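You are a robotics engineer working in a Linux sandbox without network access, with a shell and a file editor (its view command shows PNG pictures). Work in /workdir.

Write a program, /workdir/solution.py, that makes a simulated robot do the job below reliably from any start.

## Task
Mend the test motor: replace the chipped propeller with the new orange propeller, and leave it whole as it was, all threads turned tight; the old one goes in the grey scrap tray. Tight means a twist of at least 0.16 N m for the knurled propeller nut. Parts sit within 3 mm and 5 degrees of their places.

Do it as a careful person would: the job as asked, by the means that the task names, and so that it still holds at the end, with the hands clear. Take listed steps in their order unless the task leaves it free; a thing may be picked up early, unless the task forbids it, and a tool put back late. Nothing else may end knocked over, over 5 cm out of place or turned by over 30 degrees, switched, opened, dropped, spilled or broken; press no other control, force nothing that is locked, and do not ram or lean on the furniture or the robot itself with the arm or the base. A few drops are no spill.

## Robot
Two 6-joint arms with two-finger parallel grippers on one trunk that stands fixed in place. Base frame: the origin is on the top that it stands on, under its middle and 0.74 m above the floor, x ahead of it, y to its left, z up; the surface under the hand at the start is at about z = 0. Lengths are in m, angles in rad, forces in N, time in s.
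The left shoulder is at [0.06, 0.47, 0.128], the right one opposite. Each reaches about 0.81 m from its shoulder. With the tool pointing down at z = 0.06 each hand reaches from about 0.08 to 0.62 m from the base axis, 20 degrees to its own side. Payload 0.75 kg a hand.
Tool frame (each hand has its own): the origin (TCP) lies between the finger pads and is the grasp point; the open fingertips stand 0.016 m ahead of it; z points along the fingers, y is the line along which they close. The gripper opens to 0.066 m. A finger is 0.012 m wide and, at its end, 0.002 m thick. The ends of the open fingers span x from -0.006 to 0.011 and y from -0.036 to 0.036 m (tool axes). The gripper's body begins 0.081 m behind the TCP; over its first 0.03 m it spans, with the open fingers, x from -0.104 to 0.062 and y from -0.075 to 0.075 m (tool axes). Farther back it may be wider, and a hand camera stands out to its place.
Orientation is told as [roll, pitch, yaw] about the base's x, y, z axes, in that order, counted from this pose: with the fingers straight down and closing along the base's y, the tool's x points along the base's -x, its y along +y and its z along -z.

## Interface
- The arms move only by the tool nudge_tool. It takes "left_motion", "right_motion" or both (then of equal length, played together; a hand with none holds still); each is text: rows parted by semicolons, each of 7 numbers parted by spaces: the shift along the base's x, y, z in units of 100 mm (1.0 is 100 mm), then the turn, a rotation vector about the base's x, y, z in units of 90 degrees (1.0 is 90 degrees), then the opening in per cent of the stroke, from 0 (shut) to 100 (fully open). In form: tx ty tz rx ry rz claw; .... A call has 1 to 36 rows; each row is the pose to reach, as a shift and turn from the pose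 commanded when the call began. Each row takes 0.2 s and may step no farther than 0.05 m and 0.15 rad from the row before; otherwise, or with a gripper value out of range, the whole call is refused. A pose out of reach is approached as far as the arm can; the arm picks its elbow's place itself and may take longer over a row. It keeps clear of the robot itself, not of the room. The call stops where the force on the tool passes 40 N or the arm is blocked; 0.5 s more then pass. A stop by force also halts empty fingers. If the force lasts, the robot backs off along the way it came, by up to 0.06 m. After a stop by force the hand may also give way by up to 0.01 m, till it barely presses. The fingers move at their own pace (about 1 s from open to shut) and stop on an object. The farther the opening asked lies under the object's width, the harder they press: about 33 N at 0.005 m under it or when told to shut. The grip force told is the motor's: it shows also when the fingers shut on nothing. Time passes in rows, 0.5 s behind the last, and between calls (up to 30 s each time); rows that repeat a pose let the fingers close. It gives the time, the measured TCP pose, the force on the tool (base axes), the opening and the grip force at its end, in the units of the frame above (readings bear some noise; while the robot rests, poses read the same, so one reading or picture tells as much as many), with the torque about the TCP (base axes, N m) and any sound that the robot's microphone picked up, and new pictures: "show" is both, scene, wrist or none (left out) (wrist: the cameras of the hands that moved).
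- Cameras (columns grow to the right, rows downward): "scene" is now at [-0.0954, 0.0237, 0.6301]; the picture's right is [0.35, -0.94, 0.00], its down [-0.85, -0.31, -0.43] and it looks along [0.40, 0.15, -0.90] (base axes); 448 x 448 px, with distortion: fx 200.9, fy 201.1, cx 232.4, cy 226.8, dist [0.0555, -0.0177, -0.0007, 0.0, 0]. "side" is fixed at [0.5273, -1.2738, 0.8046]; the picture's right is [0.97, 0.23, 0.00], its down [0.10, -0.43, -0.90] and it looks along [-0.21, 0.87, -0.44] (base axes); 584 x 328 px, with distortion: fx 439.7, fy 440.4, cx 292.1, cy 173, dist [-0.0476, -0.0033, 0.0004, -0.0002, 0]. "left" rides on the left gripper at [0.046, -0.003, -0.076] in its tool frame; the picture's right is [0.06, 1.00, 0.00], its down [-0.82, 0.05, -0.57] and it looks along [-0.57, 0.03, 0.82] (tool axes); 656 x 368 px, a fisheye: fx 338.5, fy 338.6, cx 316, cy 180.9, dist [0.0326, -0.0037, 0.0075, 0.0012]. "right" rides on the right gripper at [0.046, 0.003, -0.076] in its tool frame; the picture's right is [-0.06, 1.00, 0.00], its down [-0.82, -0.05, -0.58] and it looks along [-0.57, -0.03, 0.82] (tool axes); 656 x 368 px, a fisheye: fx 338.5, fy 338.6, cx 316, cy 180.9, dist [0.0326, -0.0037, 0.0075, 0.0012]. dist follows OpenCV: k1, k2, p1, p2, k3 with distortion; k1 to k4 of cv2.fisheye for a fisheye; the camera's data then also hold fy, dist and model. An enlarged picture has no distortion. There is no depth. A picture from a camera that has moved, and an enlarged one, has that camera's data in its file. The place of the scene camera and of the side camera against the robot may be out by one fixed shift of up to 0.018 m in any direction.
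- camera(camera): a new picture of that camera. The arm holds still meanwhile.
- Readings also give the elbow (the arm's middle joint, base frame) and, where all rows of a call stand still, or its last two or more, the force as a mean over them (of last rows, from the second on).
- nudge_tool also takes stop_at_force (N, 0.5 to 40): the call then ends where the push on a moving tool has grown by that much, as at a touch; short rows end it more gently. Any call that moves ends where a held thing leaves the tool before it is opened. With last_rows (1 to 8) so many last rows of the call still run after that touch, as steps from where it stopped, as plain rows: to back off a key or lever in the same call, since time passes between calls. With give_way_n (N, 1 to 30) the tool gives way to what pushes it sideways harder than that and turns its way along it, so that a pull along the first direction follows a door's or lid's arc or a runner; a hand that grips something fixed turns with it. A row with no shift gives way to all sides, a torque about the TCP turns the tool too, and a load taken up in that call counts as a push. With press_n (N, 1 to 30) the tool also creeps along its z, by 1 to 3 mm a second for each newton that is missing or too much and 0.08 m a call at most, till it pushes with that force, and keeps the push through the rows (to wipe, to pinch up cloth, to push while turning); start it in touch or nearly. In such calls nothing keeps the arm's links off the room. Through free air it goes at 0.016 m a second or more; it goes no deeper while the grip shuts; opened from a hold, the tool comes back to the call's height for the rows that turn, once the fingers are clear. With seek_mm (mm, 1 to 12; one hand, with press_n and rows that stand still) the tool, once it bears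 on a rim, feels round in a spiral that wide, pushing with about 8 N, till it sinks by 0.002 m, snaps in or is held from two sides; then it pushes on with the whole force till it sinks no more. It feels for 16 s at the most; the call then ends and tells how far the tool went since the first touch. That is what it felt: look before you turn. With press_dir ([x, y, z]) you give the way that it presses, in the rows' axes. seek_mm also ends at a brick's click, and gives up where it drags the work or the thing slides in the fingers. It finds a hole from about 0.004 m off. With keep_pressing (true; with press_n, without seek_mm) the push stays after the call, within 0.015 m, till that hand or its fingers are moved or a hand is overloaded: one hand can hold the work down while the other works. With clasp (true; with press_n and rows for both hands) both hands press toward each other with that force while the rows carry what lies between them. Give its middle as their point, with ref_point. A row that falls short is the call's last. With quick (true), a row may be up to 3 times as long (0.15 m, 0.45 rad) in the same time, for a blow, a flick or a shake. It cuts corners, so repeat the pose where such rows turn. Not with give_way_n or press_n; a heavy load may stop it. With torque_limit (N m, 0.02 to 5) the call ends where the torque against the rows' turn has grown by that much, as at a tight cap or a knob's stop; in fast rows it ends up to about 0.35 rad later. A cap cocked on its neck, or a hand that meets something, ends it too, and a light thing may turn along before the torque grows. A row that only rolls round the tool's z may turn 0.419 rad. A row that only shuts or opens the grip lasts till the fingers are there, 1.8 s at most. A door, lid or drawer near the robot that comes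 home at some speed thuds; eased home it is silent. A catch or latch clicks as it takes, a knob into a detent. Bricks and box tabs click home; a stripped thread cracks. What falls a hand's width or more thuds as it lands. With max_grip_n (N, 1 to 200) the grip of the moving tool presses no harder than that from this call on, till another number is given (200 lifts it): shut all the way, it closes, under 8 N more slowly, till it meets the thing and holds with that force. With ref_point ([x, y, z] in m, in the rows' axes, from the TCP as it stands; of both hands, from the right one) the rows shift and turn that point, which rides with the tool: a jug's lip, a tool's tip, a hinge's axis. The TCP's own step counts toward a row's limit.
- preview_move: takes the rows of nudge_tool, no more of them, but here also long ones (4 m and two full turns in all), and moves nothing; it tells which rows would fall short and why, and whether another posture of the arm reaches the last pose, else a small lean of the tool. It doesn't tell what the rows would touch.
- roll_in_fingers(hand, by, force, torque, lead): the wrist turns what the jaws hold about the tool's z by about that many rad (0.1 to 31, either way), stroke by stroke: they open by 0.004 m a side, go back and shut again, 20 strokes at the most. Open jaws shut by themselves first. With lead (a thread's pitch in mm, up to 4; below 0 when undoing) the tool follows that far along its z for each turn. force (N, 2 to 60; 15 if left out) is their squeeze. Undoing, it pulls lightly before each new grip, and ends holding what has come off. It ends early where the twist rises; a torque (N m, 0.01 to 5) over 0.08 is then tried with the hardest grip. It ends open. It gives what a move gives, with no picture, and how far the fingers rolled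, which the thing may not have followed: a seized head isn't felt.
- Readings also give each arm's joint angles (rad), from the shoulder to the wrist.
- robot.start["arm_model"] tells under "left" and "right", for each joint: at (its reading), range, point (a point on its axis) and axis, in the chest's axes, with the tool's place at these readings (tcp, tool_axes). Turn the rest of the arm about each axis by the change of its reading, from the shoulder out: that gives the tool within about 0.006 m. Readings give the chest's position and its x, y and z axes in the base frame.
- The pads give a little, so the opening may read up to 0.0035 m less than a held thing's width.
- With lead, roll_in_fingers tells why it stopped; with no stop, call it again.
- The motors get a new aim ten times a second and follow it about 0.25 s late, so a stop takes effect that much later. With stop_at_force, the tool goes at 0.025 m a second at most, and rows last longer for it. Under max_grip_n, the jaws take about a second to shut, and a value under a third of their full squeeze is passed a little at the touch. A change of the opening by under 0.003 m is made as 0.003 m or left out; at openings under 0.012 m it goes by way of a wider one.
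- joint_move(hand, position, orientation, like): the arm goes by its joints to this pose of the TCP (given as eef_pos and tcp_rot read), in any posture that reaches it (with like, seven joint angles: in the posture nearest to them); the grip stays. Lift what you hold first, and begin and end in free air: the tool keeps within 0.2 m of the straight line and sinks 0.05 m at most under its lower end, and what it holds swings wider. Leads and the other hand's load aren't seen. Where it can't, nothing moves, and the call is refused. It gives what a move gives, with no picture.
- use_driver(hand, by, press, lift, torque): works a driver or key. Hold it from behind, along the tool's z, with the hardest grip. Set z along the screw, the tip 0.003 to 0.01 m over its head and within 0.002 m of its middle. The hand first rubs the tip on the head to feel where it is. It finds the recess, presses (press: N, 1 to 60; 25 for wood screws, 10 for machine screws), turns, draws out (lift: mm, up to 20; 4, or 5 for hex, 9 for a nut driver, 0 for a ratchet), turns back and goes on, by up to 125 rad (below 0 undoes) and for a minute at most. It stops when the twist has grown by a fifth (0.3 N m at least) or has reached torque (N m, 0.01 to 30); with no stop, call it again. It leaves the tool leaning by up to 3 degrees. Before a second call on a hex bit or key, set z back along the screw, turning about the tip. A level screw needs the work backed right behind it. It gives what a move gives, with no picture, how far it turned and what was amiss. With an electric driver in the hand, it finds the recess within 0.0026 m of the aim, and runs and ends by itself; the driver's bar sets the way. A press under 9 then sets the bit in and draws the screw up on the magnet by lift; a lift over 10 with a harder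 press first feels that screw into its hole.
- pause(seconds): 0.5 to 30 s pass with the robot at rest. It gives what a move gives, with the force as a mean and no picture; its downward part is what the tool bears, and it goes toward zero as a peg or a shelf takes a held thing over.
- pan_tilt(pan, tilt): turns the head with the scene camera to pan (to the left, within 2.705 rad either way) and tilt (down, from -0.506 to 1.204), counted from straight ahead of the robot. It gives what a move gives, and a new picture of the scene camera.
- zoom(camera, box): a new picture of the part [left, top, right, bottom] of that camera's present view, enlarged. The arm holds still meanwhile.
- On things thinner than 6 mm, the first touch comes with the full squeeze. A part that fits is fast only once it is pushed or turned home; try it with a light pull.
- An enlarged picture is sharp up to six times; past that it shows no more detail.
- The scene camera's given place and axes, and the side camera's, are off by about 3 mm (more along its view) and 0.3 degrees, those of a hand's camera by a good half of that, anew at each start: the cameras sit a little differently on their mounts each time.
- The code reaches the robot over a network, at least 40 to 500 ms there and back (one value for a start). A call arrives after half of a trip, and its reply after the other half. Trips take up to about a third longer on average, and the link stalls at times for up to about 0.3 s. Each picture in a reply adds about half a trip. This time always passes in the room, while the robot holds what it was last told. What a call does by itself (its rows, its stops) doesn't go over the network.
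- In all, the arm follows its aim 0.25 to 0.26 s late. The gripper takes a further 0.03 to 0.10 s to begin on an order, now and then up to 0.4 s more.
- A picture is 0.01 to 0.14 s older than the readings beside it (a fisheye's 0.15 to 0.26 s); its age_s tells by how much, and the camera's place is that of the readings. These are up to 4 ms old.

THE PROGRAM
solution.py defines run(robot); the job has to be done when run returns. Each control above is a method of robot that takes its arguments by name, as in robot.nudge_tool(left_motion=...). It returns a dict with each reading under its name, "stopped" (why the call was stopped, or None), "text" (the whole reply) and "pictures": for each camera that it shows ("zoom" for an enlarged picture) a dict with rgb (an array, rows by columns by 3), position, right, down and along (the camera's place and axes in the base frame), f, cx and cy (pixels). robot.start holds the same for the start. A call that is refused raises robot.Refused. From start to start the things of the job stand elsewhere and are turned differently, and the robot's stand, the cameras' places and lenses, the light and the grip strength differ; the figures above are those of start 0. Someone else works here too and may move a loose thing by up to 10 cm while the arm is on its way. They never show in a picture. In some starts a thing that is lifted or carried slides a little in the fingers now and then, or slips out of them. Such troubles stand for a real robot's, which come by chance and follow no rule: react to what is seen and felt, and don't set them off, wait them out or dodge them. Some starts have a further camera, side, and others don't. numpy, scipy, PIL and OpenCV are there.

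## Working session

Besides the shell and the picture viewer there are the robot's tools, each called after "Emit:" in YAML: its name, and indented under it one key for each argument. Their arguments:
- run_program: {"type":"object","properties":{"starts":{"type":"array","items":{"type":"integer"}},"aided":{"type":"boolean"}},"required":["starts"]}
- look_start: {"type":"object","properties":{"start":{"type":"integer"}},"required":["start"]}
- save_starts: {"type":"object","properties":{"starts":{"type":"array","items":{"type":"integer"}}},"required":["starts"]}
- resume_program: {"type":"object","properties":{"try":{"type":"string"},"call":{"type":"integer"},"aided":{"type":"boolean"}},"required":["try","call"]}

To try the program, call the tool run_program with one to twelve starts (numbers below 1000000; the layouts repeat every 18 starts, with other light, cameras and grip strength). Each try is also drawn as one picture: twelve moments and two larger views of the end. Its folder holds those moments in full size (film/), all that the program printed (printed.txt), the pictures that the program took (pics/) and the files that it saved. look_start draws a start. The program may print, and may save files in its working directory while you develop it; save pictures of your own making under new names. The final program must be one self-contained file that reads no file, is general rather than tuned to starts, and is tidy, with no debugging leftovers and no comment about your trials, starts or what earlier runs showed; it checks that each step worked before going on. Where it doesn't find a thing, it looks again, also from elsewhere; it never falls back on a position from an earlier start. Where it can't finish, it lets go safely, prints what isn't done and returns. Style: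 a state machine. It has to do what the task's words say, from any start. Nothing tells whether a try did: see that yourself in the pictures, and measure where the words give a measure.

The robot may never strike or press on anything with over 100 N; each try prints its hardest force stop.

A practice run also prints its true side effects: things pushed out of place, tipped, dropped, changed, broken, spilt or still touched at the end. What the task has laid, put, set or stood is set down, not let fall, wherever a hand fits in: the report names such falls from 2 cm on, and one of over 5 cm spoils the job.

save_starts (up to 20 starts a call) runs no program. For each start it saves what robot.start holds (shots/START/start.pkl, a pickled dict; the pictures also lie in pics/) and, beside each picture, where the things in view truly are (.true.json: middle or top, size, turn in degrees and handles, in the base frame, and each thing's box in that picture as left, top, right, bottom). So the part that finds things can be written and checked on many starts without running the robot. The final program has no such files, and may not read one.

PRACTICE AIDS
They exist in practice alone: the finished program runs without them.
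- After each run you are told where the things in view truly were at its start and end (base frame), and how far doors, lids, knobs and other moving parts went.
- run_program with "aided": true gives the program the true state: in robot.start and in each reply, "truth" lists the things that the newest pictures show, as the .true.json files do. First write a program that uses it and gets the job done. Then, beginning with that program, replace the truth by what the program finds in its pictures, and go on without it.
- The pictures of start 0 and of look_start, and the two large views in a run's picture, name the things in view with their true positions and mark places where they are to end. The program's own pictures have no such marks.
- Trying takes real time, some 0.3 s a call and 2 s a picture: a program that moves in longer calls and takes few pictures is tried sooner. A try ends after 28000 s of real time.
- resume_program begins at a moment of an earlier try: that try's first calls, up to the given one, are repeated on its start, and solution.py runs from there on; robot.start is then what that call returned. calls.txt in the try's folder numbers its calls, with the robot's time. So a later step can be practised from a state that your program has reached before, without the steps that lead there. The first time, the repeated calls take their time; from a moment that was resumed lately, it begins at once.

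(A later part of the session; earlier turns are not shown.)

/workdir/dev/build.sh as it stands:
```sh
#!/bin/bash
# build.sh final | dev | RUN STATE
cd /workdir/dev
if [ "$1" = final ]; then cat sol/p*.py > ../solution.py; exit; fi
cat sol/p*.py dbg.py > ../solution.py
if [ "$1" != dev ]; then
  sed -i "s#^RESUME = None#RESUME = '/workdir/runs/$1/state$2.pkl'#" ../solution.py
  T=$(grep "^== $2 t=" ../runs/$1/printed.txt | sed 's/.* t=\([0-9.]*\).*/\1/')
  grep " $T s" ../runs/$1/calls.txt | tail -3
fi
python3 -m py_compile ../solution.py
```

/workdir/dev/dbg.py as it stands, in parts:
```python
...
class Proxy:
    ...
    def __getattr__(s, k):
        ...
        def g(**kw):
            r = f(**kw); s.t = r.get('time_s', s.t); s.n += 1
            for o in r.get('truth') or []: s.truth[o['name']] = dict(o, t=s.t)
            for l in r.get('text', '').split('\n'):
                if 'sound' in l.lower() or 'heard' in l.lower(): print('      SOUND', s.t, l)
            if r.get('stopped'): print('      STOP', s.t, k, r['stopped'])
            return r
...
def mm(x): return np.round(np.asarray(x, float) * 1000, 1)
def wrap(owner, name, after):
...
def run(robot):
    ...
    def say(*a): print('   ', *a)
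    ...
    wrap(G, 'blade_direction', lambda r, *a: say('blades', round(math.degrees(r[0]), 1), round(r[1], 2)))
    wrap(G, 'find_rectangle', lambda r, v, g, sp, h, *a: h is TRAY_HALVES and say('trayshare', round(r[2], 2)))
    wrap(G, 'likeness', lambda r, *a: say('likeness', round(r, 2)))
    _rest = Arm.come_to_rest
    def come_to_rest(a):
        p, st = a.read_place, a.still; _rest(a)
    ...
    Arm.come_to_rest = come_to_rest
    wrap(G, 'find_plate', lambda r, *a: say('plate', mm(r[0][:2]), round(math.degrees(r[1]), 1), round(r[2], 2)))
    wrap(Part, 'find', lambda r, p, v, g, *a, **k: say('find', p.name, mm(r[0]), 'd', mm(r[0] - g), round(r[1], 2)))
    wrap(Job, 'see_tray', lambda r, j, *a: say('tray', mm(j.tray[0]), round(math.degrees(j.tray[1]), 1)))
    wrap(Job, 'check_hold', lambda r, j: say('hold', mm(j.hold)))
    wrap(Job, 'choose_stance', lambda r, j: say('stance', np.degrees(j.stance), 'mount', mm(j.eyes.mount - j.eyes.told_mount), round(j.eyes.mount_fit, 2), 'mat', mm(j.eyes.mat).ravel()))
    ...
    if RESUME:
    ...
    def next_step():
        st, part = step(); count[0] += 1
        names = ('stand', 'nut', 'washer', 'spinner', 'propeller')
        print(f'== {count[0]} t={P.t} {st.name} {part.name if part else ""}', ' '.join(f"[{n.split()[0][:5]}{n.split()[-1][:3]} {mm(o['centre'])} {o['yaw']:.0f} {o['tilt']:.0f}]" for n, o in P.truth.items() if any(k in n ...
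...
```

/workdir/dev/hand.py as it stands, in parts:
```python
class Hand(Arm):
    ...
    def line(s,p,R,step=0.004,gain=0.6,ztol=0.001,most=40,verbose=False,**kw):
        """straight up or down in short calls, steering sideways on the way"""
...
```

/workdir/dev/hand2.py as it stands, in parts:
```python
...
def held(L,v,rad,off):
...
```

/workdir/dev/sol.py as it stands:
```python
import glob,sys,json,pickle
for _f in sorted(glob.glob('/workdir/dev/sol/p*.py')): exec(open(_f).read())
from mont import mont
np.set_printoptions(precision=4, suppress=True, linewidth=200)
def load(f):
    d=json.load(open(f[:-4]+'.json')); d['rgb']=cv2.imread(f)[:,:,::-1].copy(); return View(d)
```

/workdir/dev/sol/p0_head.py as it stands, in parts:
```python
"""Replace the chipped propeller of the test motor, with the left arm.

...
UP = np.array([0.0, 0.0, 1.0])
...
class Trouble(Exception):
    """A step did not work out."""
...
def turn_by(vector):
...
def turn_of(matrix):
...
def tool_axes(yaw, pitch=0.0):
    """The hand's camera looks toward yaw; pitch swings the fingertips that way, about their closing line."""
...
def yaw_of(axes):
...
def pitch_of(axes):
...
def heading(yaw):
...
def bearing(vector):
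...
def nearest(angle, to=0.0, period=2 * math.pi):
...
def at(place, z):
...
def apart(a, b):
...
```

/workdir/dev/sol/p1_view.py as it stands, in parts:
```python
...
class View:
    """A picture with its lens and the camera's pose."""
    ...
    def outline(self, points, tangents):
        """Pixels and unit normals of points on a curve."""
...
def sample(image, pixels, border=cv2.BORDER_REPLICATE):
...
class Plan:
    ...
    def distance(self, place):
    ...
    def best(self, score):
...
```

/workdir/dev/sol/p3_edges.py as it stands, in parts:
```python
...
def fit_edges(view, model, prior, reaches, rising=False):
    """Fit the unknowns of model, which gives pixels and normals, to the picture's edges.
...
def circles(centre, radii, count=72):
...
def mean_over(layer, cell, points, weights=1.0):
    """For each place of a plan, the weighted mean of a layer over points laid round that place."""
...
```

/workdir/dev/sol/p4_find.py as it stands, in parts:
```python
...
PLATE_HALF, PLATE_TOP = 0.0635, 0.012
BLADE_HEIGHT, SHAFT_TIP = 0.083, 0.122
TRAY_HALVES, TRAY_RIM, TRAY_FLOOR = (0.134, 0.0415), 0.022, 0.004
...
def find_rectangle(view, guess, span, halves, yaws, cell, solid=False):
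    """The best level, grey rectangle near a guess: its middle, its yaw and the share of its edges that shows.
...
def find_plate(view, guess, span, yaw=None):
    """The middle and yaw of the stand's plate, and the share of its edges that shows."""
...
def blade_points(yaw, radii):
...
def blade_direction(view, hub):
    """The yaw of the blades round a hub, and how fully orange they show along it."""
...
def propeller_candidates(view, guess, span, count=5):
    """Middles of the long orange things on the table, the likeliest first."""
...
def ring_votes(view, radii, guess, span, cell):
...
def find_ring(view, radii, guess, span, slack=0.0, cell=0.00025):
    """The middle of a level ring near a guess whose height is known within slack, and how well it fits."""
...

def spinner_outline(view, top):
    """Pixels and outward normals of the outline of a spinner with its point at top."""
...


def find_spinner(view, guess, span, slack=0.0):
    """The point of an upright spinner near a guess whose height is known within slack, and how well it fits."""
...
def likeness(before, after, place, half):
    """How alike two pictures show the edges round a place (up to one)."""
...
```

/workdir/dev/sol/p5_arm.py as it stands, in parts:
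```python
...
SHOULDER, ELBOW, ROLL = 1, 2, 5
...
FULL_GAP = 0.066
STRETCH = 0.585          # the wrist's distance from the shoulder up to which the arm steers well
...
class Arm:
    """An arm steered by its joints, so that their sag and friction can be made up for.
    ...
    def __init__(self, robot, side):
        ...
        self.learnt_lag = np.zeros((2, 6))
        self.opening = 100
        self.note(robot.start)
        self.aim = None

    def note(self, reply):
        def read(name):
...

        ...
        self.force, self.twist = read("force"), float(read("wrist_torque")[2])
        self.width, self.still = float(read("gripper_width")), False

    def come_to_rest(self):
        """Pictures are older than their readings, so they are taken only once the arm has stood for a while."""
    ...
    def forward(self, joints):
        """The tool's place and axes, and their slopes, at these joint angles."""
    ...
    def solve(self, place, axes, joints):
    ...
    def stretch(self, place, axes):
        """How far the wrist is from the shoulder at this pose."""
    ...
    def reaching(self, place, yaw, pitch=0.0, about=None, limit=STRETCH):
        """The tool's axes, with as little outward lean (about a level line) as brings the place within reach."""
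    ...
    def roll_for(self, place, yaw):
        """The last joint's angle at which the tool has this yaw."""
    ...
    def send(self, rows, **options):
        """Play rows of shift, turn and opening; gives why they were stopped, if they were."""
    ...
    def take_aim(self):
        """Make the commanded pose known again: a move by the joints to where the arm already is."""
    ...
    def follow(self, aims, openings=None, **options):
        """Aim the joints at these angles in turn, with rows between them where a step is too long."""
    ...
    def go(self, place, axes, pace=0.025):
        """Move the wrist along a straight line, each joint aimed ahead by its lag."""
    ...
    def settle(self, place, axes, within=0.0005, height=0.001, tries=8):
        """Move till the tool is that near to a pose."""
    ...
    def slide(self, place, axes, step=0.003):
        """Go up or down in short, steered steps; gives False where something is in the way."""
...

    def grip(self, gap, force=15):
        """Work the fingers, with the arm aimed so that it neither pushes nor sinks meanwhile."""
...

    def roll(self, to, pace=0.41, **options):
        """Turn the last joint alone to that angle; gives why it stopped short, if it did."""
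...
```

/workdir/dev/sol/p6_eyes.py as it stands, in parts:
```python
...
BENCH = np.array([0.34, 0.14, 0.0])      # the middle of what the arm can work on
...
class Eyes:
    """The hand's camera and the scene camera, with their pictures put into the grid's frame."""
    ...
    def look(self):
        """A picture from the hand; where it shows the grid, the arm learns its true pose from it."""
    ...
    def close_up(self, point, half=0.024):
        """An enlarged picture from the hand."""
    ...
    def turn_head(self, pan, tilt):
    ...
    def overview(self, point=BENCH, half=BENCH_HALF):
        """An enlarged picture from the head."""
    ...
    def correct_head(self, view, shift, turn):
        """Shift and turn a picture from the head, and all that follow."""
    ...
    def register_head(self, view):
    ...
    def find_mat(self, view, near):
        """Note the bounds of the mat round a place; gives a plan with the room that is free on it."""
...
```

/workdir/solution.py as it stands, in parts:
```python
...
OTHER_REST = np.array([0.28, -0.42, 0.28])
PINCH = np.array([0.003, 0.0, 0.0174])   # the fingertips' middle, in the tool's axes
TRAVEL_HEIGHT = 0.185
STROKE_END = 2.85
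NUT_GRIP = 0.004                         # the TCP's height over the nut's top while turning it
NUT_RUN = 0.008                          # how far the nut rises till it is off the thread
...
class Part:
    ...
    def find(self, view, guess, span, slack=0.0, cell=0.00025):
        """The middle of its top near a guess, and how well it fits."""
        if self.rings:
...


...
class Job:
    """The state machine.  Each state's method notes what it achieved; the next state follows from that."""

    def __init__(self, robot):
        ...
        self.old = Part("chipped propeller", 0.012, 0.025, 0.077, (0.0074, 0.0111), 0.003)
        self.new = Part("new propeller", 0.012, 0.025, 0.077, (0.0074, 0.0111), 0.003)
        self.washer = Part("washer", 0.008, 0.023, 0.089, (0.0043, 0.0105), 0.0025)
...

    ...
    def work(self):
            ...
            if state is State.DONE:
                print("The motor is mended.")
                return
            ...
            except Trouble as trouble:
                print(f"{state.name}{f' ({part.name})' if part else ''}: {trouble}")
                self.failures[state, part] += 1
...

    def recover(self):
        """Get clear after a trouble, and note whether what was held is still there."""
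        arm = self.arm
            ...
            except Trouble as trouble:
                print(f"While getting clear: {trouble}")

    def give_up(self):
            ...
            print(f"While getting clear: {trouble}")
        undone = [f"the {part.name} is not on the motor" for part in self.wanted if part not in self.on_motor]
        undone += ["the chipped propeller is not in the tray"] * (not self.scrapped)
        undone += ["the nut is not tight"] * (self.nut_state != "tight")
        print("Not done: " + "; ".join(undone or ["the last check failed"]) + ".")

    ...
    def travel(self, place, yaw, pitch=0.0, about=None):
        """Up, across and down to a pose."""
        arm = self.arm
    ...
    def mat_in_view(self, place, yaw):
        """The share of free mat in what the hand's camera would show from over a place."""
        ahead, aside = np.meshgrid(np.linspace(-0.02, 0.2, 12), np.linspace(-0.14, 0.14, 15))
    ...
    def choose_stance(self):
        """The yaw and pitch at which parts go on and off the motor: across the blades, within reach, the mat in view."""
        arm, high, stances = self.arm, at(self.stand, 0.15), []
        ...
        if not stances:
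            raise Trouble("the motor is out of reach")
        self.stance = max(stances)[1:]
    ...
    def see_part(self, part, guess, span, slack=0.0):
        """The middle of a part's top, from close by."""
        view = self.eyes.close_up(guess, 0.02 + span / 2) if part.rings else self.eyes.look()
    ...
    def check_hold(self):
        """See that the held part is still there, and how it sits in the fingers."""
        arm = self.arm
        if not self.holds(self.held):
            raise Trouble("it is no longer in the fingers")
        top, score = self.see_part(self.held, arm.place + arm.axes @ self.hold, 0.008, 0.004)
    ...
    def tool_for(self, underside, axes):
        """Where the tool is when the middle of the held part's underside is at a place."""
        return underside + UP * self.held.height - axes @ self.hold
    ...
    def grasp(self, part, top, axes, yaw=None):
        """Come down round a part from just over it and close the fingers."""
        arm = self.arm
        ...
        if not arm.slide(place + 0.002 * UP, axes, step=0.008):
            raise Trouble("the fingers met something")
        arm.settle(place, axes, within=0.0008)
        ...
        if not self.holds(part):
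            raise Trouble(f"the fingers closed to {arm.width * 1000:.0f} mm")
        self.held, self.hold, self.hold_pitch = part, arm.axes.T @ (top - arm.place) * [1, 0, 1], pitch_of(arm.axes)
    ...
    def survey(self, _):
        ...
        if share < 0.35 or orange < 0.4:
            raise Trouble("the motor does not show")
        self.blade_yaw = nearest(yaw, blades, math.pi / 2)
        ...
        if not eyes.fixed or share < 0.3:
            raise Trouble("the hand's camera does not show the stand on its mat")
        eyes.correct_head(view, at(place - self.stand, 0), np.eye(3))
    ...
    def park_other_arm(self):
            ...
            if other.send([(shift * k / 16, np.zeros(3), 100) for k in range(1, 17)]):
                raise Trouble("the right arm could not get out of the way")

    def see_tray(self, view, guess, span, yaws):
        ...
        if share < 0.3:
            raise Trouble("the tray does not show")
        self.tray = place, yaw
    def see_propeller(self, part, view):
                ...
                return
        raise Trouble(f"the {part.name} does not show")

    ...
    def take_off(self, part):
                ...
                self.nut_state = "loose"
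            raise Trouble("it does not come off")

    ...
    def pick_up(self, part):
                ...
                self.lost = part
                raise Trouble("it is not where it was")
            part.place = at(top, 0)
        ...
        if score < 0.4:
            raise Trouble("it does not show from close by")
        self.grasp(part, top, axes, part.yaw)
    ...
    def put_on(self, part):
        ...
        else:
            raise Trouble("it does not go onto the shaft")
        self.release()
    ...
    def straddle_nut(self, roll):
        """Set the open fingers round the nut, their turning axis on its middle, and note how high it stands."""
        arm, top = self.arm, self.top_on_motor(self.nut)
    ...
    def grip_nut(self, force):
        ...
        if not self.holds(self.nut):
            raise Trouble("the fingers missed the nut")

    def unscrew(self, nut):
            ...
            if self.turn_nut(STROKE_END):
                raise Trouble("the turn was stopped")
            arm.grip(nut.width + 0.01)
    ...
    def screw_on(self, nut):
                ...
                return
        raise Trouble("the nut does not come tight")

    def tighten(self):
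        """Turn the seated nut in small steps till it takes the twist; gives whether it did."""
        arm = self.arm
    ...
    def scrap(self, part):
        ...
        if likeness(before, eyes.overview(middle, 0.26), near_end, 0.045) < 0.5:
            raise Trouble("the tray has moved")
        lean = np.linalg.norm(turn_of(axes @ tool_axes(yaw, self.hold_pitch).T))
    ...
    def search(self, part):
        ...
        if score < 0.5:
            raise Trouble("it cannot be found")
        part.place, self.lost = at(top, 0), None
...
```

```bash
cd /workdir/dev; python3 - <<'E'
p='sol/p5_arm.py'; s=open(p).read()
s=s.replace('''        self.opening = 100
        self.note''','''        self.opening, self.heard = 100, ""
        self.note''')
s=s.replace('''        self.width, self.still = float(read("gripper_width")), False
''','''        self.width, self.still = float(read("gripper_width")), False
        self.heard += "".join(line for line in reply.get("text", "").splitlines() if line.startswith("heard"))
''')
old=s[s.index("    def grip(self"):s.index("    def roll(self")]
new='''    def press(self, force, until):
        """Push down harder and harder, up to a force, till that sound is heard."""
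        for _ in range(24):
            if until in self.heard or self.force[2] > force:
                break
            place, axes, _ = self.forward(self.aim)
            self.follow([self.solve(place - 0.0012 * UP, axes, self.aim)])
        return until in self.heard

    def grip(self, gap, force=15):
        """Work the fingers, with the arm aimed so that it neither pushes nor sinks meanwhile."""
        if self.aim is None:
            self.take_aim()
        lags, before = self.lags(self.joints), self.opening
        aim = self.joints + np.clip(self.aim - self.joints, *(0.3 * lags + 0.7 * lags.mean(0)))
        self.opening = min(100.0, 100 * gap / FULL_GAP)
        self.follow([aim, aim], [before, self.opening], max_grip_n=force)

'''
s=s.replace(old,new)
open(p,'w').write(s)

p='sol/p4_find.py'; s=open(p).read()
s=s.replace("BLADE_HEIGHT, SHAFT_TIP = 0.083, 0.122","BLADE_HEIGHT, SHAFT_TIP, TIP_RADIUS = 0.083, 0.122, 0.00295")
s=s.replace('''def spinner_outline(''','''def ring_on_shaft(view, radii, axis, heights):
    """The height at which a ring sits on the shaft, and how well it fits."""
    middle, score = max((ring_votes(view, radii, at(axis, z), 0.0003, 0.00025) for z in heights), key=lambda entry: entry[1])
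    x, _ = fit_edges(view, lambda x: view.outline(*circles(middle + x, radii)), [0.0002, 0.0002, 0.002], (4, 3))
    return middle[2] + x[2], score


def ring_tilt(view, radii, middle, hinge):
    """The middle of a ring that may be tilted about a hinge, and that tilt."""
    points, tangents = circles(np.zeros(3), radii)

    def model(x):
        turn = turn_by(x[3] * hinge).T
        return view.outline(middle + x[:3] + points @ turn, tangents @ turn)

    x, _ = fit_edges(view, model, [0.003, 0.003, 0.003, 0.2], (8, 5, 3))
    return middle + x[:3], x[3]


def spinner_outline(''')
open(p,'w').write(s)
E
cat > sol/p7_job.py <<'E'
# ---------------------------------------------------------------- the job

REST = np.array([0.26, 0.42, 0.30])
OTHER_REST = np.array([0.28, -0.42, 0.28])
PINCH = np.array([0.003, 0.0, 0.0174])   # the fingertips' middle, in the tool's axes
TRAVEL_HEIGHT = 0.185
STROKE_END = 2.85
NUT_GRIP = 0.004                         # the TCP's height over the nut's top while turning it
NUT_RUN = 0.008                          # how far the nut rises till it is off the thread
THREAD_PITCH = 0.00125
TIGHT, TIGHT_AIM = 0.17, 0.19            # N m
BLADES_TRUE = math.radians(3)
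FULL_GRIP = 200
PATIENCE = 6


@dataclass(eq=False)
class Part:
    name: str
    height: float
    width: float
    seat: float              # height of its underside on the motor
    rings: tuple             # radii of the edges on its top
    tips: float              # how far over its underside the fingertips hold it
    place: np.ndarray = None
    yaw: float = 0.0

    @property
    def has_blades(self):
        return "propeller" in self.name

    def find(self, view, guess, span, slack=0.0, cell=0.00025):
        """The middle of its top near a guess, and how well it fits."""
        if self.rings:
            return find_ring(view, self.rings, guess, span, slack, cell)
        return find_spinner(view, guess, span, slack)


class State(Enum):
    SURVEY = auto()
    UNSCREW = auto()
    TAKE_OFF = auto()
    SET_ASIDE = auto()
    SCRAP = auto()
    PICK_UP = auto()
    PUT_ON = auto()
    SCREW_ON = auto()
    SNAP_ON = auto()
    SEARCH = auto()
    INSPECT = auto()
    DONE = auto()


class Job:
    """The state machine.  Each state's method notes what it achieved; the next state follows from that."""

    def __init__(self, robot):
        self.robot, self.arm = robot, Arm(robot, "left")
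        self.eyes = Eyes(robot, self.arm)
        self.old = Part("chipped propeller", 0.012, 0.025, 0.077, (0.0074, 0.0111), 0.003)
        self.new = Part("new propeller", 0.012, 0.025, 0.077, (0.0074, 0.0111), 0.003)
        self.washer = Part("washer", 0.008, 0.023, 0.089, (0.0043, 0.0105), 0.0025)
        self.nut = Part("nut", 0.014, 0.026, 0.097, (0.0043, 0.012), 0.0025)
        self.spinner = Part("spinner", 0.048, 0.039, 0.091, (), 0.003)
        self.on_motor = [self.old, self.washer, self.nut, self.spinner]
        self.wanted = [self.new, self.washer, self.nut, self.spinner]
        self.nut_state, self.nut_rise = "tight", 0.0
        self.stand = self.blade_yaw = self.stance = self.plan = self.tray = None
        self.held = self.hold = self.hold_pitch = self.hold_skew = self.lost = None
        self.surveyed = self.scrapped = self.crooked = self.snapped = self.inspected = False
        self.failures = Counter()

    # ---- the machine

    def next_step(self):
        stripping = self.old in self.on_motor or self.crooked
        if not self.surveyed:
            return State.SURVEY, None
        if self.lost:
            return State.SEARCH, self.lost
        if self.held is self.old:
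            return State.SCRAP, self.old
        if self.held:
            return (State.SET_ASIDE if stripping else State.PUT_ON), self.held
        if stripping:
            top = self.on_motor[-1]
            return (State.UNSCREW if top is self.nut and self.nut_state != "free" else State.TAKE_OFF), top
        if not self.scrapped:
            return State.PICK_UP, self.old
        if self.nut in self.on_motor and self.nut_state != "tight":
            return State.SCREW_ON, self.nut
        if self.on_motor != self.wanted:
            return State.PICK_UP, self.wanted[len(self.on_motor)]
        if not self.snapped:
            return State.SNAP_ON, self.spinner
        return (State.DONE if self.inspected else State.INSPECT), None

    def work(self):
        while True:
            state, part = self.next_step()
            if state is State.DONE:
                print("The motor is mended.")
                return
            try:
                getattr(self, state.name.lower())(part)
            except Trouble as trouble:
                print(f"{state.name}{f' ({part.name})' if part else ''}: {trouble}")
                self.failures[state, part] += 1
                self.recover()
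                if self.failures[state, part] >= PATIENCE:
                    return self.give_up()

    def recover(self):
        """Get clear after a trouble, and note whether what was held is still there."""
        arm = self.arm
        for _ in range(2):
            try:
                arm.come_to_rest()
                if self.held and not self.holds(self.held):
                    self.lost, self.held = self.held, None
                    self.lost.place = at(arm.place, 0)
                if not self.held and arm.opening == 0:
                    arm.grip(max(arm.width + 0.012, 0.04))
                self.rise()
                return
            except Trouble as trouble:
                print(f"While getting clear: {trouble}")

    def give_up(self):
        try:
            if self.held:
                self.set_aside(self.held)
            self.rest()
        except Trouble as trouble:
            print(f"While getting clear: {trouble}")
        undone = [f"the {part.name} is not on the motor" for part in self.wanted if part not in self.on_motor]
        undone += ["the chipped propeller is not in the tray"] * (not self.scrapped)
        undone += ["the propeller is not straight"] * self.crooked
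        undone += ["the nut is not tight"] * (self.nut_state != "tight")
        undone += ["the spinner has not snapped home"] * (not self.snapped)
        print("Not done: " + "; ".join(undone or ["the last check failed"]) + ".")

    # ---- getting about

    def rise(self, height=TRAVEL_HEIGHT):
        arm = self.arm
        if arm.place[2] < height - 0.01:
            place = at(arm.place, height)
            arm.go(place, arm.reaching(place, yaw_of(arm.axes), pitch_of(arm.axes)), pace=0.015)

    def travel(self, place, yaw, pitch=0.0, about=None):
        """Up, across and down to a pose."""
        arm = self.arm
        self.rise()
        over = at(place, max(place[2], TRAVEL_HEIGHT))
        arm.go(over, arm.reaching(over, yaw, pitch, about))
        if place[2] < TRAVEL_HEIGHT:
            arm.go(place, arm.reaching(place, yaw, pitch, about))

    def rest(self):
        self.travel(REST + at(self.arm.place_error, 0), 0.0)

    def mat_in_view(self, place, yaw):
        """The share of free mat in what the hand's camera would show from over a place."""
        ahead, aside = np.meshgrid(np.linspace(-0.02, 0.2, 12), np.linspace(-0.14, 0.14, 15))
        points = at(place, 0) + ahead[..., None] * heading(yaw) + aside[..., None] * heading(yaw + math.pi / 2)
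        cells = (points[..., 1::-1] - [self.plan.y[0, 0], self.plan.x[0, 0]]) / self.plan.cell
        return float(np.mean(sample(self.plan.room, cells) > 0))

    def table_yaw(self, part, skew):
        """The yaw at a part on the table: the mat in view, the gripper's body clear of the motor and the leaflet."""
        def merit(yaw):
            body = part.place + np.outer(np.linspace(-0.06, 0.11, 10), heading(yaw))
            gap = min(min(apart(point, self.stand) for point in body) - 0.07, self.eyes.mat[1, 0] + 0.03 - body[:, 0].max())
            return (self.mat_in_view(part.place, yaw) + 30 * min(gap - 0.04, 0)
                    - 100 * (abs(self.arm.roll_for(part.place, yaw)) > STROKE_END))

        return max(part.yaw + skew + np.arange(0, 2 * math.pi, math.pi if part.has_blades else 0.2), key=merit)

    def choose_stance(self):
        """The yaw and pitch at which parts go on and off the motor: across the blades, within reach, the mat in view."""
        arm, high, stances = self.arm, at(self.stand, 0.15), []
        for skew in np.arange(-0.45, 0.46, 0.05):
            for yaw in (self.blade_yaw + skew, self.blade_yaw + skew + math.pi):
                pitches = [p for p in np.arange(0, -0.5, -0.01) if arm.stretch(high, tool_axes(yaw, p)) < STRETCH]
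                if pitches and abs(arm.roll_for(high, yaw)) < STROKE_END:
                    stances.append((self.mat_in_view(high, yaw) + 3 * pitches[0] - 0.5 * abs(skew), yaw, pitches[0]))
        if not stances:
            raise Trouble("the motor is out of reach")
        self.stance = max(stances)[1:]

    def free_spot(self, part):
        """A place on the mat, and a yaw, at which a part can be set down and picked up again."""
        plan, room = self.plan, self.plan.room
        for other in (self.washer, self.nut, self.spinner, self.new, self.old):
            if other.place is not None and other is not part:
                for along in np.linspace(-0.11, 0.11, 9) if other.has_blades else [0]:
                    room = np.minimum(room, plan.distance(other.place + along * heading(other.yaw)) - 0.02)
        from_stand, from_shoulder = plan.distance(self.stand), plan.distance(self.arm.shoulder + self.arm.place_error)
        shortfalls = (0.055 - room, 0.16 - from_stand, 0.28 - from_shoulder, from_shoulder - 0.5,
                      plan.x - self.eyes.mat[1, 0] + 0.07)
        merit = -sum(np.maximum(each, 0) for each in shortfalls) - 0.03 * from_stand + 0.03 * np.minimum(room, 0.08)
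        reach = np.linspace(0, 0.11 * part.has_blades, 12)
        spots = [(*plan.best(merit - mean_over(room < 0.02, plan.cell, blade_points(yaw, reach))), yaw)
                 for yaw in np.arange(0, math.pi, 0.4)]
        return max(spots, key=lambda spot: spot[1])[::2]

    # ---- seeing the work

    def see_shaft(self, span=0.008):
        """Bring the shaft's place up to date, from its tip or from the spinner; gives the picture."""
        if self.spinner in self.on_motor:
            view = self.eyes.look()
            top, score = self.spinner.find(view, self.top_on_motor(self.spinner), span)
            found = score > 0.55
        else:
            view = self.eyes.close_up(at(self.stand, SHAFT_TIP - 0.004))
            top, score = find_ring(view, [TIP_RADIUS], at(self.stand, SHAFT_TIP), span, cell=0.00015)
            found = score > 0.78
        if not found:
            self.surveyed = False
            raise Trouble("the motor does not show where it was")
        self.stand = at(top, 0)
        return view

    def see_blades(self, view):
        """Note whether the new propeller lies as the stand has it."""
        place, yaw, share = find_plate(view, self.stand, 0.002, self.blade_yaw)
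        if share > 0.3 and apart(place, self.stand) < 0.003:
            self.blade_yaw = yaw
        blades, orange = blade_direction(view, at(self.stand, BLADE_HEIGHT))
        self.crooked = orange > 0.3 and abs(nearest(blades - self.blade_yaw, 0, math.pi)) > BLADES_TRUE
        if self.crooked:
            raise Trouble("the propeller is not straight")

    def see_part(self, part, guess, span, slack=0.0):
        """The middle of a part's top, from close by."""
        view = self.eyes.close_up(guess, 0.02 + span / 2) if part.rings else self.eyes.look()
        return part.find(view, guess, span, slack)

    def holds(self, part):
        return -0.004 < self.arm.width - part.width < 0.002

    def check_hold(self):
        """See that the held part is still there, and how it sits in the fingers."""
        arm, part, view = self.arm, self.held, self.eyes.look()
        if not self.holds(part):
            raise Trouble("it is no longer in the fingers")
        guess = arm.place + arm.axes @ self.hold
        close = self.eyes.close_up(guess) if part.rings else view
        top, score = part.find(close, guess, 0.008, 0.004)
        if score < 0.4:
            return
        if part.rings:
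            print("    tilt", *ring_tilt(close, part.rings, top, -arm.axes[:, 1]))
        if part.has_blades:
            self.hold_skew = nearest(yaw_of(arm.axes) - blade_direction(view, top - 0.006 * UP)[0], 0, math.pi)
        self.hold = arm.axes.T @ (top - arm.place)

    def tool_for(self, underside, axes):
        """Where the tool is when the middle of the held part's underside is at a place."""
        return underside + UP * self.held.height - axes @ self.hold

    def top_on_motor(self, part):
        return at(self.stand, part.seat + part.height + self.nut_rise * (part is self.nut))

    # ---- handling

    def open_for(self, part):
        if self.arm.width < part.width + 0.018:
            self.arm.grip(part.width + 0.022)

    def grasp(self, part, top, axes, yaw):
        """Come down round a part from just over it and close the fingers."""
        arm = self.arm
        place = top + UP * (part.tips - part.height) - axes @ PINCH
        arm.settle(at(place, arm.place[2]), axes, within=0.0012, height=0.004)
        if not arm.slide(place + 0.002 * UP, axes, step=0.008):
            raise Trouble("the fingers met something")
        arm.settle(place, axes, within=0.0008)
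        arm.grip(0, 15 if part is self.spinner else 20)
        if not self.holds(part):
            raise Trouble(f"the fingers closed to {arm.width * 1000:.0f} mm")
        self.held, self.hold, self.hold_pitch = part, arm.axes.T @ (top - arm.place) * [1, 0, 1], pitch_of(arm.axes)
        self.hold_skew, part.place = nearest(yaw_of(arm.axes) - yaw, 0, math.pi), None

    def release(self, spread=0.016):
        if not self.holds(self.held):
            raise Trouble("it is no longer in the fingers")
        part, self.held = self.held, None
        self.arm.grip(part.width + spread)

    def over_motor(self, height, yaw, pitch, aside=np.zeros(3)):
        """Hover with the fingertips, or what they hold, over the shaft."""
        arm = self.arm
        place = at(self.stand, height) + aside - tool_axes(yaw, pitch) @ (self.hold if self.held else PINCH) * [1, 1, 0]
        if apart(arm.place, place) > 0.02 or abs(arm.joints[ROLL] - arm.roll_for(place, yaw)) > 0.5:
            self.travel(at(place, max(height, TRAVEL_HEIGHT)), yaw, pitch)
        arm.settle(place, arm.reaching(place, yaw, pitch, limit=STRETCH + 0.008), within=0.003, height=0.005)

    # ---- the states

    def survey(self, _):
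        """Clear the view, then find the stand and the mat."""
        arm, eyes = self.arm, self.eyes
        self.park_other_arm()
        if not self.held:
            arm.grip(FULL_GAP)
        self.rest()
        tries = self.failures[State.SURVEY, None]
        eyes.turn_head(0.33 + 0.15 * math.sin(2 * tries), 1.0 - 0.05 * tries)
        view = eyes.overview()
        stand, yaw, _ = find_plate(view, BENCH, 0.26)
        eyes.find_mat(view, stand)
        eyes.register_head(view)
        stand, yaw, share = find_plate(view, stand, 0.04)
        blades, orange = blade_direction(view, at(stand, BLADE_HEIGHT)) if self.stance is None else (self.blade_yaw, 1)
        if share < 0.35 or orange < 0.4:
            raise Trouble("the motor does not show")
        self.stand, self.blade_yaw = at(stand, 0), nearest(yaw, blades, math.pi / 2)
        self.plan = eyes.find_mat(view, self.stand)
        arm.place_error = at(eyes.head_shift, 0)
        self.choose_stance()
        self.travel(at(self.stand, 0.23 if self.held else 0.2) - 0.03 * heading(self.stance[0]) * (not self.held), *self.stance)
        place, yaw, share = find_plate(eyes.look(), self.stand, 0.08)
        if not eyes.fixed or share < 0.3:
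            raise Trouble("the hand's camera does not show the stand on its mat")
        eyes.correct_head(view, at(place - self.stand, 0), np.eye(3))
        self.stand, self.blade_yaw = at(place, 0), nearest(yaw, self.blade_yaw, math.pi / 2)
        self.plan = eyes.find_mat(view, self.stand)
        self.choose_stance()
        if self.tray is None:
            self.see_propeller(self.new, view)
            self.see_tray(view, at([0.28, 0.0], TRAY_RIM), 0.3)
        self.surveyed = True

    def park_other_arm(self):
        other = Arm(self.robot, "right")
        other.come_to_rest()
        if other.place[1] > OTHER_REST[1] + 0.07:
            shift = OTHER_REST - other.place
            if other.send([(shift * k / 16, np.zeros(3), 100) for k in range(1, 17)]):
                raise Trouble("the right arm could not get out of the way")

    def see_tray(self, view, guess, span):
        place, yaw, share = find_rectangle(view, guess, span, TRAY_HALVES, np.arange(0, math.pi, 0.04), 0.002)
        if share < 0.4:
            raise Trouble("the tray does not show")
        self.tray = place, yaw

    def see_propeller(self, part, view):
        for guess in propeller_candidates(view, at(BENCH, part.height / 2), 0.32):
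            top, score = part.find(view, at(guess, part.height), 0.02, cell=0.0007)
            if score > 0.6:
                part.place, part.yaw = at(top, 0), blade_direction(view, at(top, part.height / 2))[0]
                return
        raise Trouble(f"the {part.name} does not show")

    def take_off(self, part):
        arm, axes = self.arm, tool_axes(*self.stance)
        self.open_for(part)
        self.over_motor(0.165 if part is self.spinner else 0.15, *self.stance)
        view = self.eyes.look()
        self.see_shaft()
        top = self.top_on_motor(part)
        self.grasp(part, top, axes, blade_direction(view, at(top, BLADE_HEIGHT))[0])
        self.on_motor.remove(part)
        self.crooked, self.snapped = self.crooked and not part.has_blades, False
        axes = tool_axes(self.stance[0], self.hold_pitch)
        if not arm.slide(self.tool_for(at(self.stand, SHAFT_TIP + 0.006), axes), axes, step=0.006):
            arm.slide(self.tool_for(top - UP * part.height, axes), axes)
            self.release()
            self.on_motor.append(part)
            if part is self.nut:
                self.nut_state = "loose"
            raise Trouble("it does not come off")

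    def set_aside(self, part):
        arm = self.arm
        part.place, part.yaw = self.free_spot(part)
        spot, yaw = part.place, self.table_yaw(part, self.hold_skew * part.has_blades)
        axes = tool_axes(yaw, self.hold_pitch)
        self.travel(self.tool_for(at(spot, 0.075), axes), yaw, self.hold_pitch)
        self.eyes.look()
        arm.go(self.tool_for(at(spot, 0.025), axes), axes, pace=0.015)
        self.check_hold()
        arm.slide(self.tool_for(at(spot, 0.006), axes), axes, step=0.008)
        arm.slide(self.tool_for(at(spot, 0.0005), axes), axes)
        part.place = at(arm.place + arm.axes @ self.hold, 0)
        self.release()
        self.rise()

    def pick_up(self, part):
        arm, eyes = self.arm, self.eyes
        pitch, skew = self.stance[1], nearest(self.stance[0] - self.blade_yaw, 0, math.pi) * part.has_blades
        self.open_for(part)
        for _ in range(3):
            yaw = self.table_yaw(part, skew)
            self.travel(at(part.place, 0.12) - 0.015 * heading(yaw), yaw, pitch)
            view, before = eyes.look(), part.place
            top, score = part.find(view, at(part.place, part.height), 0.02, cell=0.0004)
            if score < 0.5:
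                self.lost = part
                raise Trouble("it is not where it was")
            part.place = at(top, 0)
            if part.has_blades:
                part.yaw = blade_direction(view, at(top, part.height / 2))[0]
                yaw = nearest(part.yaw + skew, yaw, math.pi)
            if apart(before, part.place) < 0.03:
                break
        axes = tool_axes(yaw, pitch)
        arm.go(top + UP * 0.014 - axes @ PINCH, axes, pace=0.015)
        eyes.look()
        top, score = self.see_part(part, top, 0.008, 0.0 if eyes.fixed else 0.004)
        if score < 0.4:
            raise Trouble("it does not show from close by")
        self.grasp(part, top, axes, part.yaw)
        self.rise()

    def put_on(self, part):
        arm, (yaw, pitch) = self.arm, self.stance
        aside = heading(nearest(yaw + math.pi / 2, bearing(arm.shoulder - self.stand), math.pi))
        self.over_motor(TRAVEL_HEIGHT, yaw, self.hold_pitch, 0.015 * heading(yaw) + 0.045 * aside)
        self.check_hold()
        self.see_shaft()
        seat = part.seat + (NUT_RUN if part is self.nut else 0.001 if part is self.spinner else 0)
        for attempt in range(4):
            if part.has_blades:
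                yaw = nearest(self.blade_yaw + self.hold_skew, yaw, math.pi)
            axes = tool_axes(yaw, self.hold_pitch)
            self.over_motor(self.tool_for(UP * (SHAFT_TIP + 0.01), axes)[2], yaw, self.hold_pitch)
            self.check_hold()
            aim = self.stand + 0.0006 * math.sqrt(attempt) * heading(2.4 * attempt + self.failures[State.PUT_ON, part])
            arm.settle(self.tool_for(at(aim, SHAFT_TIP + 0.004), axes), axes, within=0.0004, height=0.002)
            if arm.slide(self.tool_for(at(aim, SHAFT_TIP - 0.005), axes), axes, step=0.0025):
                arm.slide(self.tool_for(at(aim, seat), axes), axes, step=0.004)
            if arm.place[2] < self.tool_for(at(aim, seat + 0.004), axes)[2]:
                break
            arm.slide(self.tool_for(at(aim, SHAFT_TIP + 0.008), axes), axes, step=0.006)
        else:
            raise Trouble("it does not go onto the shaft")
        arm.heard = ""
        self.release()
        self.on_motor.append(part)
        self.nut_state, self.nut_rise = ("free", NUT_RUN) if part is self.nut else (self.nut_state, self.nut_rise)
        self.over_motor(0.165, yaw, self.hold_pitch)
        view = self.eyes.look()
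        close = self.see_shaft()
        if part.rings:
            height, score = ring_on_shaft(close, part.rings, self.stand, part.seat + part.height + np.arange(-0.002, 0.012, 0.0005))
            print("    seated", height, score)
        self.see_blades(view)

    def snap_on(self, spinner):
        """Press the spinner home with the fingertips on its dome."""
        arm, axes = self.arm, tool_axes(*self.stance)
        self.over_motor(0.165, *self.stance)
        self.see_shaft()
        arm.grip(0.016, FULL_GRIP)
        place = self.top_on_motor(spinner) - 0.002 * UP - axes @ PINCH
        arm.settle(at(place, arm.place[2]), axes, within=0.0008, height=0.004)
        arm.slide(place - 0.003 * UP, axes)
        self.snapped = arm.press(34, until="snap")
        arm.go(place + 0.015 * UP, axes, pace=0.01)
        self.open_for(spinner)
        if not self.snapped:
            raise Trouble("it does not snap home")

    def straddle_nut(self, roll):
        """Set the open fingers round the nut, their turning axis on its middle, and note how high it stands."""
        arm, nut = self.arm, self.nut
        yaw = roll + bearing(self.stand - arm.place_error - arm.shoulder)
        if arm.place[2] > 0.135 or abs(arm.joints[ROLL] - roll) > 0.3:
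            self.open_for(nut)
            self.over_motor(0.15, yaw, 0.0)
            self.eyes.look()
            self.see_shaft()
            place = self.top_on_motor(nut) + (NUT_GRIP + 0.002) * UP
            if not arm.slide(place, arm.reaching(place, yaw, limit=0.594), step=0.008):
                raise Trouble("the fingers met something")
        self.eyes.look()
        heights = nut.seat + nut.height + np.arange(-0.001, NUT_RUN + 0.002, 0.0005)
        height, score = ring_on_shaft(self.see_shaft(0.003), nut.rings, self.stand, heights)
        if score > 0.5:
            self.nut_rise = float(np.clip(height - nut.seat - nut.height, 0, NUT_RUN))
        place = self.top_on_motor(nut) + NUT_GRIP * UP
        arm.settle(place, arm.reaching(place, yaw, limit=0.594), within=0.0008, height=0.0015)

    def grip_nut(self, force):
        self.arm.grip(0, force)
        if not self.holds(self.nut):
            raise Trouble("the fingers missed the nut")
        self.nut_state = "loose"

    def stroke(self, start, force, **options):
        """Turn the nut through the wrist's range and swing the open fingers back; gives whether it was stopped."""
        arm = self.arm
        self.grip_nut(force)
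        stopped = arm.roll(-start, **options)
        rise = (arm.joints[ROLL] - start) / (2 * math.pi) * THREAD_PITCH
        self.nut_rise = float(np.clip(self.nut_rise + rise, 0, NUT_RUN))
        arm.grip(self.nut.width + 0.01)
        arm.roll(start)
        return stopped

    def unscrew(self, nut):
        needed = math.ceil((NUT_RUN / THREAD_PITCH + 0.5) * math.pi / STROKE_END) if self.nut_state == "tight" else 1
        for strokes in range(14):
            self.straddle_nut(-STROKE_END)
            last = strokes + 1 >= needed and self.nut_rise > NUT_RUN - 0.0015
            if self.stroke(-STROKE_END, FULL_GRIP if self.nut_rise < 0.0015 else 15):
                raise Trouble("the turn was stopped")
            if last:
                self.nut_state = "free"
                return
        raise Trouble("the nut does not rise")

    def screw_on(self, nut):
        for _ in range(14):
            self.straddle_nut(STROKE_END)
            stopped = self.stroke(STROKE_END, 15, pace=0.2 if self.nut_rise < 0.0025 else 0.41, torque_limit=0.09)
            if stopped and self.nut_rise < 0.002 and self.tighten():
                self.nut_state = "tight"
                self.over_motor(0.165, *self.stance)
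                return self.see_blades(self.eyes.look())
        raise Trouble("the nut does not come tight")

    def tighten(self):
        """Turn the seated nut in small steps till it takes the twist; gives whether it did."""
        arm, idle, twists = self.arm, [], []
        self.straddle_nut(STROKE_END)
        for _ in range(4):
            arm.roll(arm.aim[ROLL] - 0.05)
            idle.append(arm.twist)
        self.grip_nut(FULL_GRIP)
        for _ in range(24):
            arm.roll(arm.aim[ROLL] - 0.05)
            twists.append(arm.twist - np.mean(idle[1:]))
            if len(twists) > 1 and min(twists[-2:]) > TIGHT_AIM:
                break
        arm.grip(self.nut.width + 0.01)
        return np.mean(sorted(twists)[-2:]) > TIGHT

    def scrap(self, part):
        arm, eyes = self.arm, self.eyes
        self.rise()
        before = eyes.overview(self.tray[0], 0.26)
        self.see_tray(before, self.tray[0], 0.12)
        middle, along = self.tray
        yaw = nearest(along, 0, math.pi) + self.hold_skew
        spot = middle + 0.004 * heading(nearest(along + math.pi / 2, bearing(middle - arm.shoulder), math.pi))
        self.travel(at(spot, 0.1), yaw, self.hold_pitch, along)
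        self.check_hold()
        yaw = nearest(along, 0, math.pi) + self.hold_skew
        axes = arm.reaching(at(spot, 0.065), yaw, self.hold_pitch, along)
        arm.settle(self.tool_for(at(spot, 0.04), axes), axes, within=0.003, height=0.005)
        eyes.look()
        near_end = middle + 0.11 * heading(nearest(along, bearing(before.place - middle), math.pi))
        if likeness(before, eyes.overview(middle, 0.26), near_end, 0.045) < 0.5:
            raise Trouble("the tray has moved")
        lean = np.linalg.norm(turn_of(axes @ tool_axes(yaw, self.hold_pitch).T))
        arm.slide(self.tool_for(at(spot, TRAY_FLOOR + 0.001 + 0.012 * lean), axes), axes, step=0.006)
        self.release(0.008)
        part.place, part.yaw = at(spot, 0), along
        arm.go(arm.place - 0.04 * axes[:, 2], axes, pace=0.01)
        top, score = part.find(eyes.look(), at(spot, TRAY_FLOOR + part.height), 0.022, cell=0.0004)
        self.scrapped = True
        self.rise()

    def search(self, part):
        self.rest()
        view = self.eyes.overview(at(part.place, 0), 0.16)
        top, score = part.find(view, at(part.place, part.height), 0.12, cell=0.0006)
        if score < 0.5:
            raise Trouble("it cannot be found")
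        part.place, self.lost = at(top, 0), None
        if part.has_blades:
            part.yaw = blade_direction(view, at(top, part.height / 2))[0]

    def inspect(self, _):
        self.rest()
        self.eyes.overview()
        self.inspected = True


def run(robot):
    Job(robot).work()
E
python3 - <<'E'
s=open('/workdir/dev/dbg.py').read()
s=s.replace("""    wrap(G, 'find_plate',""","""    import zlib
    def pose(v):
        with open('poses.txt', 'a') as f: f.write(f'{zlib.crc32(np.ascontiguousarray(v.rgb).tobytes())} {P.t} ' + ' '.join(f'{x:.6f}' for x in np.r_[v.place, v.axes.ravel()]) + '\\n')
    for nm in ('look', 'close_up', 'overview'): wrap(Eyes, nm, lambda r, *a, **k: pose(r))
    wrap(G, 'ring_on_shaft', lambda r, *a: say('onshaft', mm(r[0]), round(r[1], 2)))
    wrap(G, 'find_ring', lambda r, v, rad, g, *a, **k: len(rad) == 1 and say('tip', mm(r[0][:2]), 'd', mm(r[0] - g)[:2], round(r[1], 2)))
    wrap(Arm, 'press', lambda r, a, *b, **k: say('press', P.t, r, 'tcp', mm(a.place), 'F', a.force, mm(a.width)))
    wrap(G, 'find_plate',""")
s=s.replace("print('      SOUND', s.t, l)","print('      SOUND', s.t, l, {k: v for k, v in r.items() if 'hear' in k or 'sound' in k})")
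s=s.replace("say('hold', mm(j.hold))","say('hold', mm(j.hold), round(math.degrees(j.hold_skew), 1))")
open('/workdir/dev/dbg.py','w').write(s)
s=open('/workdir/dev/sol.py').read()
s=s[:s.index('def load')]+'''import zlib,os
def load(f):
    d=json.load(open(f[:-4]+'.json')); d['rgb']=cv2.imread(f)[:,:,::-1].copy(); v=View(d); v.t=None
    p=os.path.dirname(f)+'/../poses.txt'
    if os.path.exists(p):
        c=str(zlib.crc32(v.rgb.tobytes()))
        for l in open(p):
            w=l.split()
            if w[0]==c: x=np.array(w[1:],float); v.t,v.place,v.axes=x[0],x[1:4],x[4:].reshape(3,3)
    return v
'''
open('/workdir/dev/sol.py','w').write(s)
E
sed -i 's/print("    tilt", \*ring_tilt(close, part.rings, top, -arm.axes\[:, 1\]))/tt = ring_tilt(close, part.rings, top, -arm.axes[:, 1]); print("    tilt", (tt[0] - top) * 1000, round(math.degrees(tt[1]), 1))/' sol/p7_job.py
./build.sh dev
```

```text
(no output)
```

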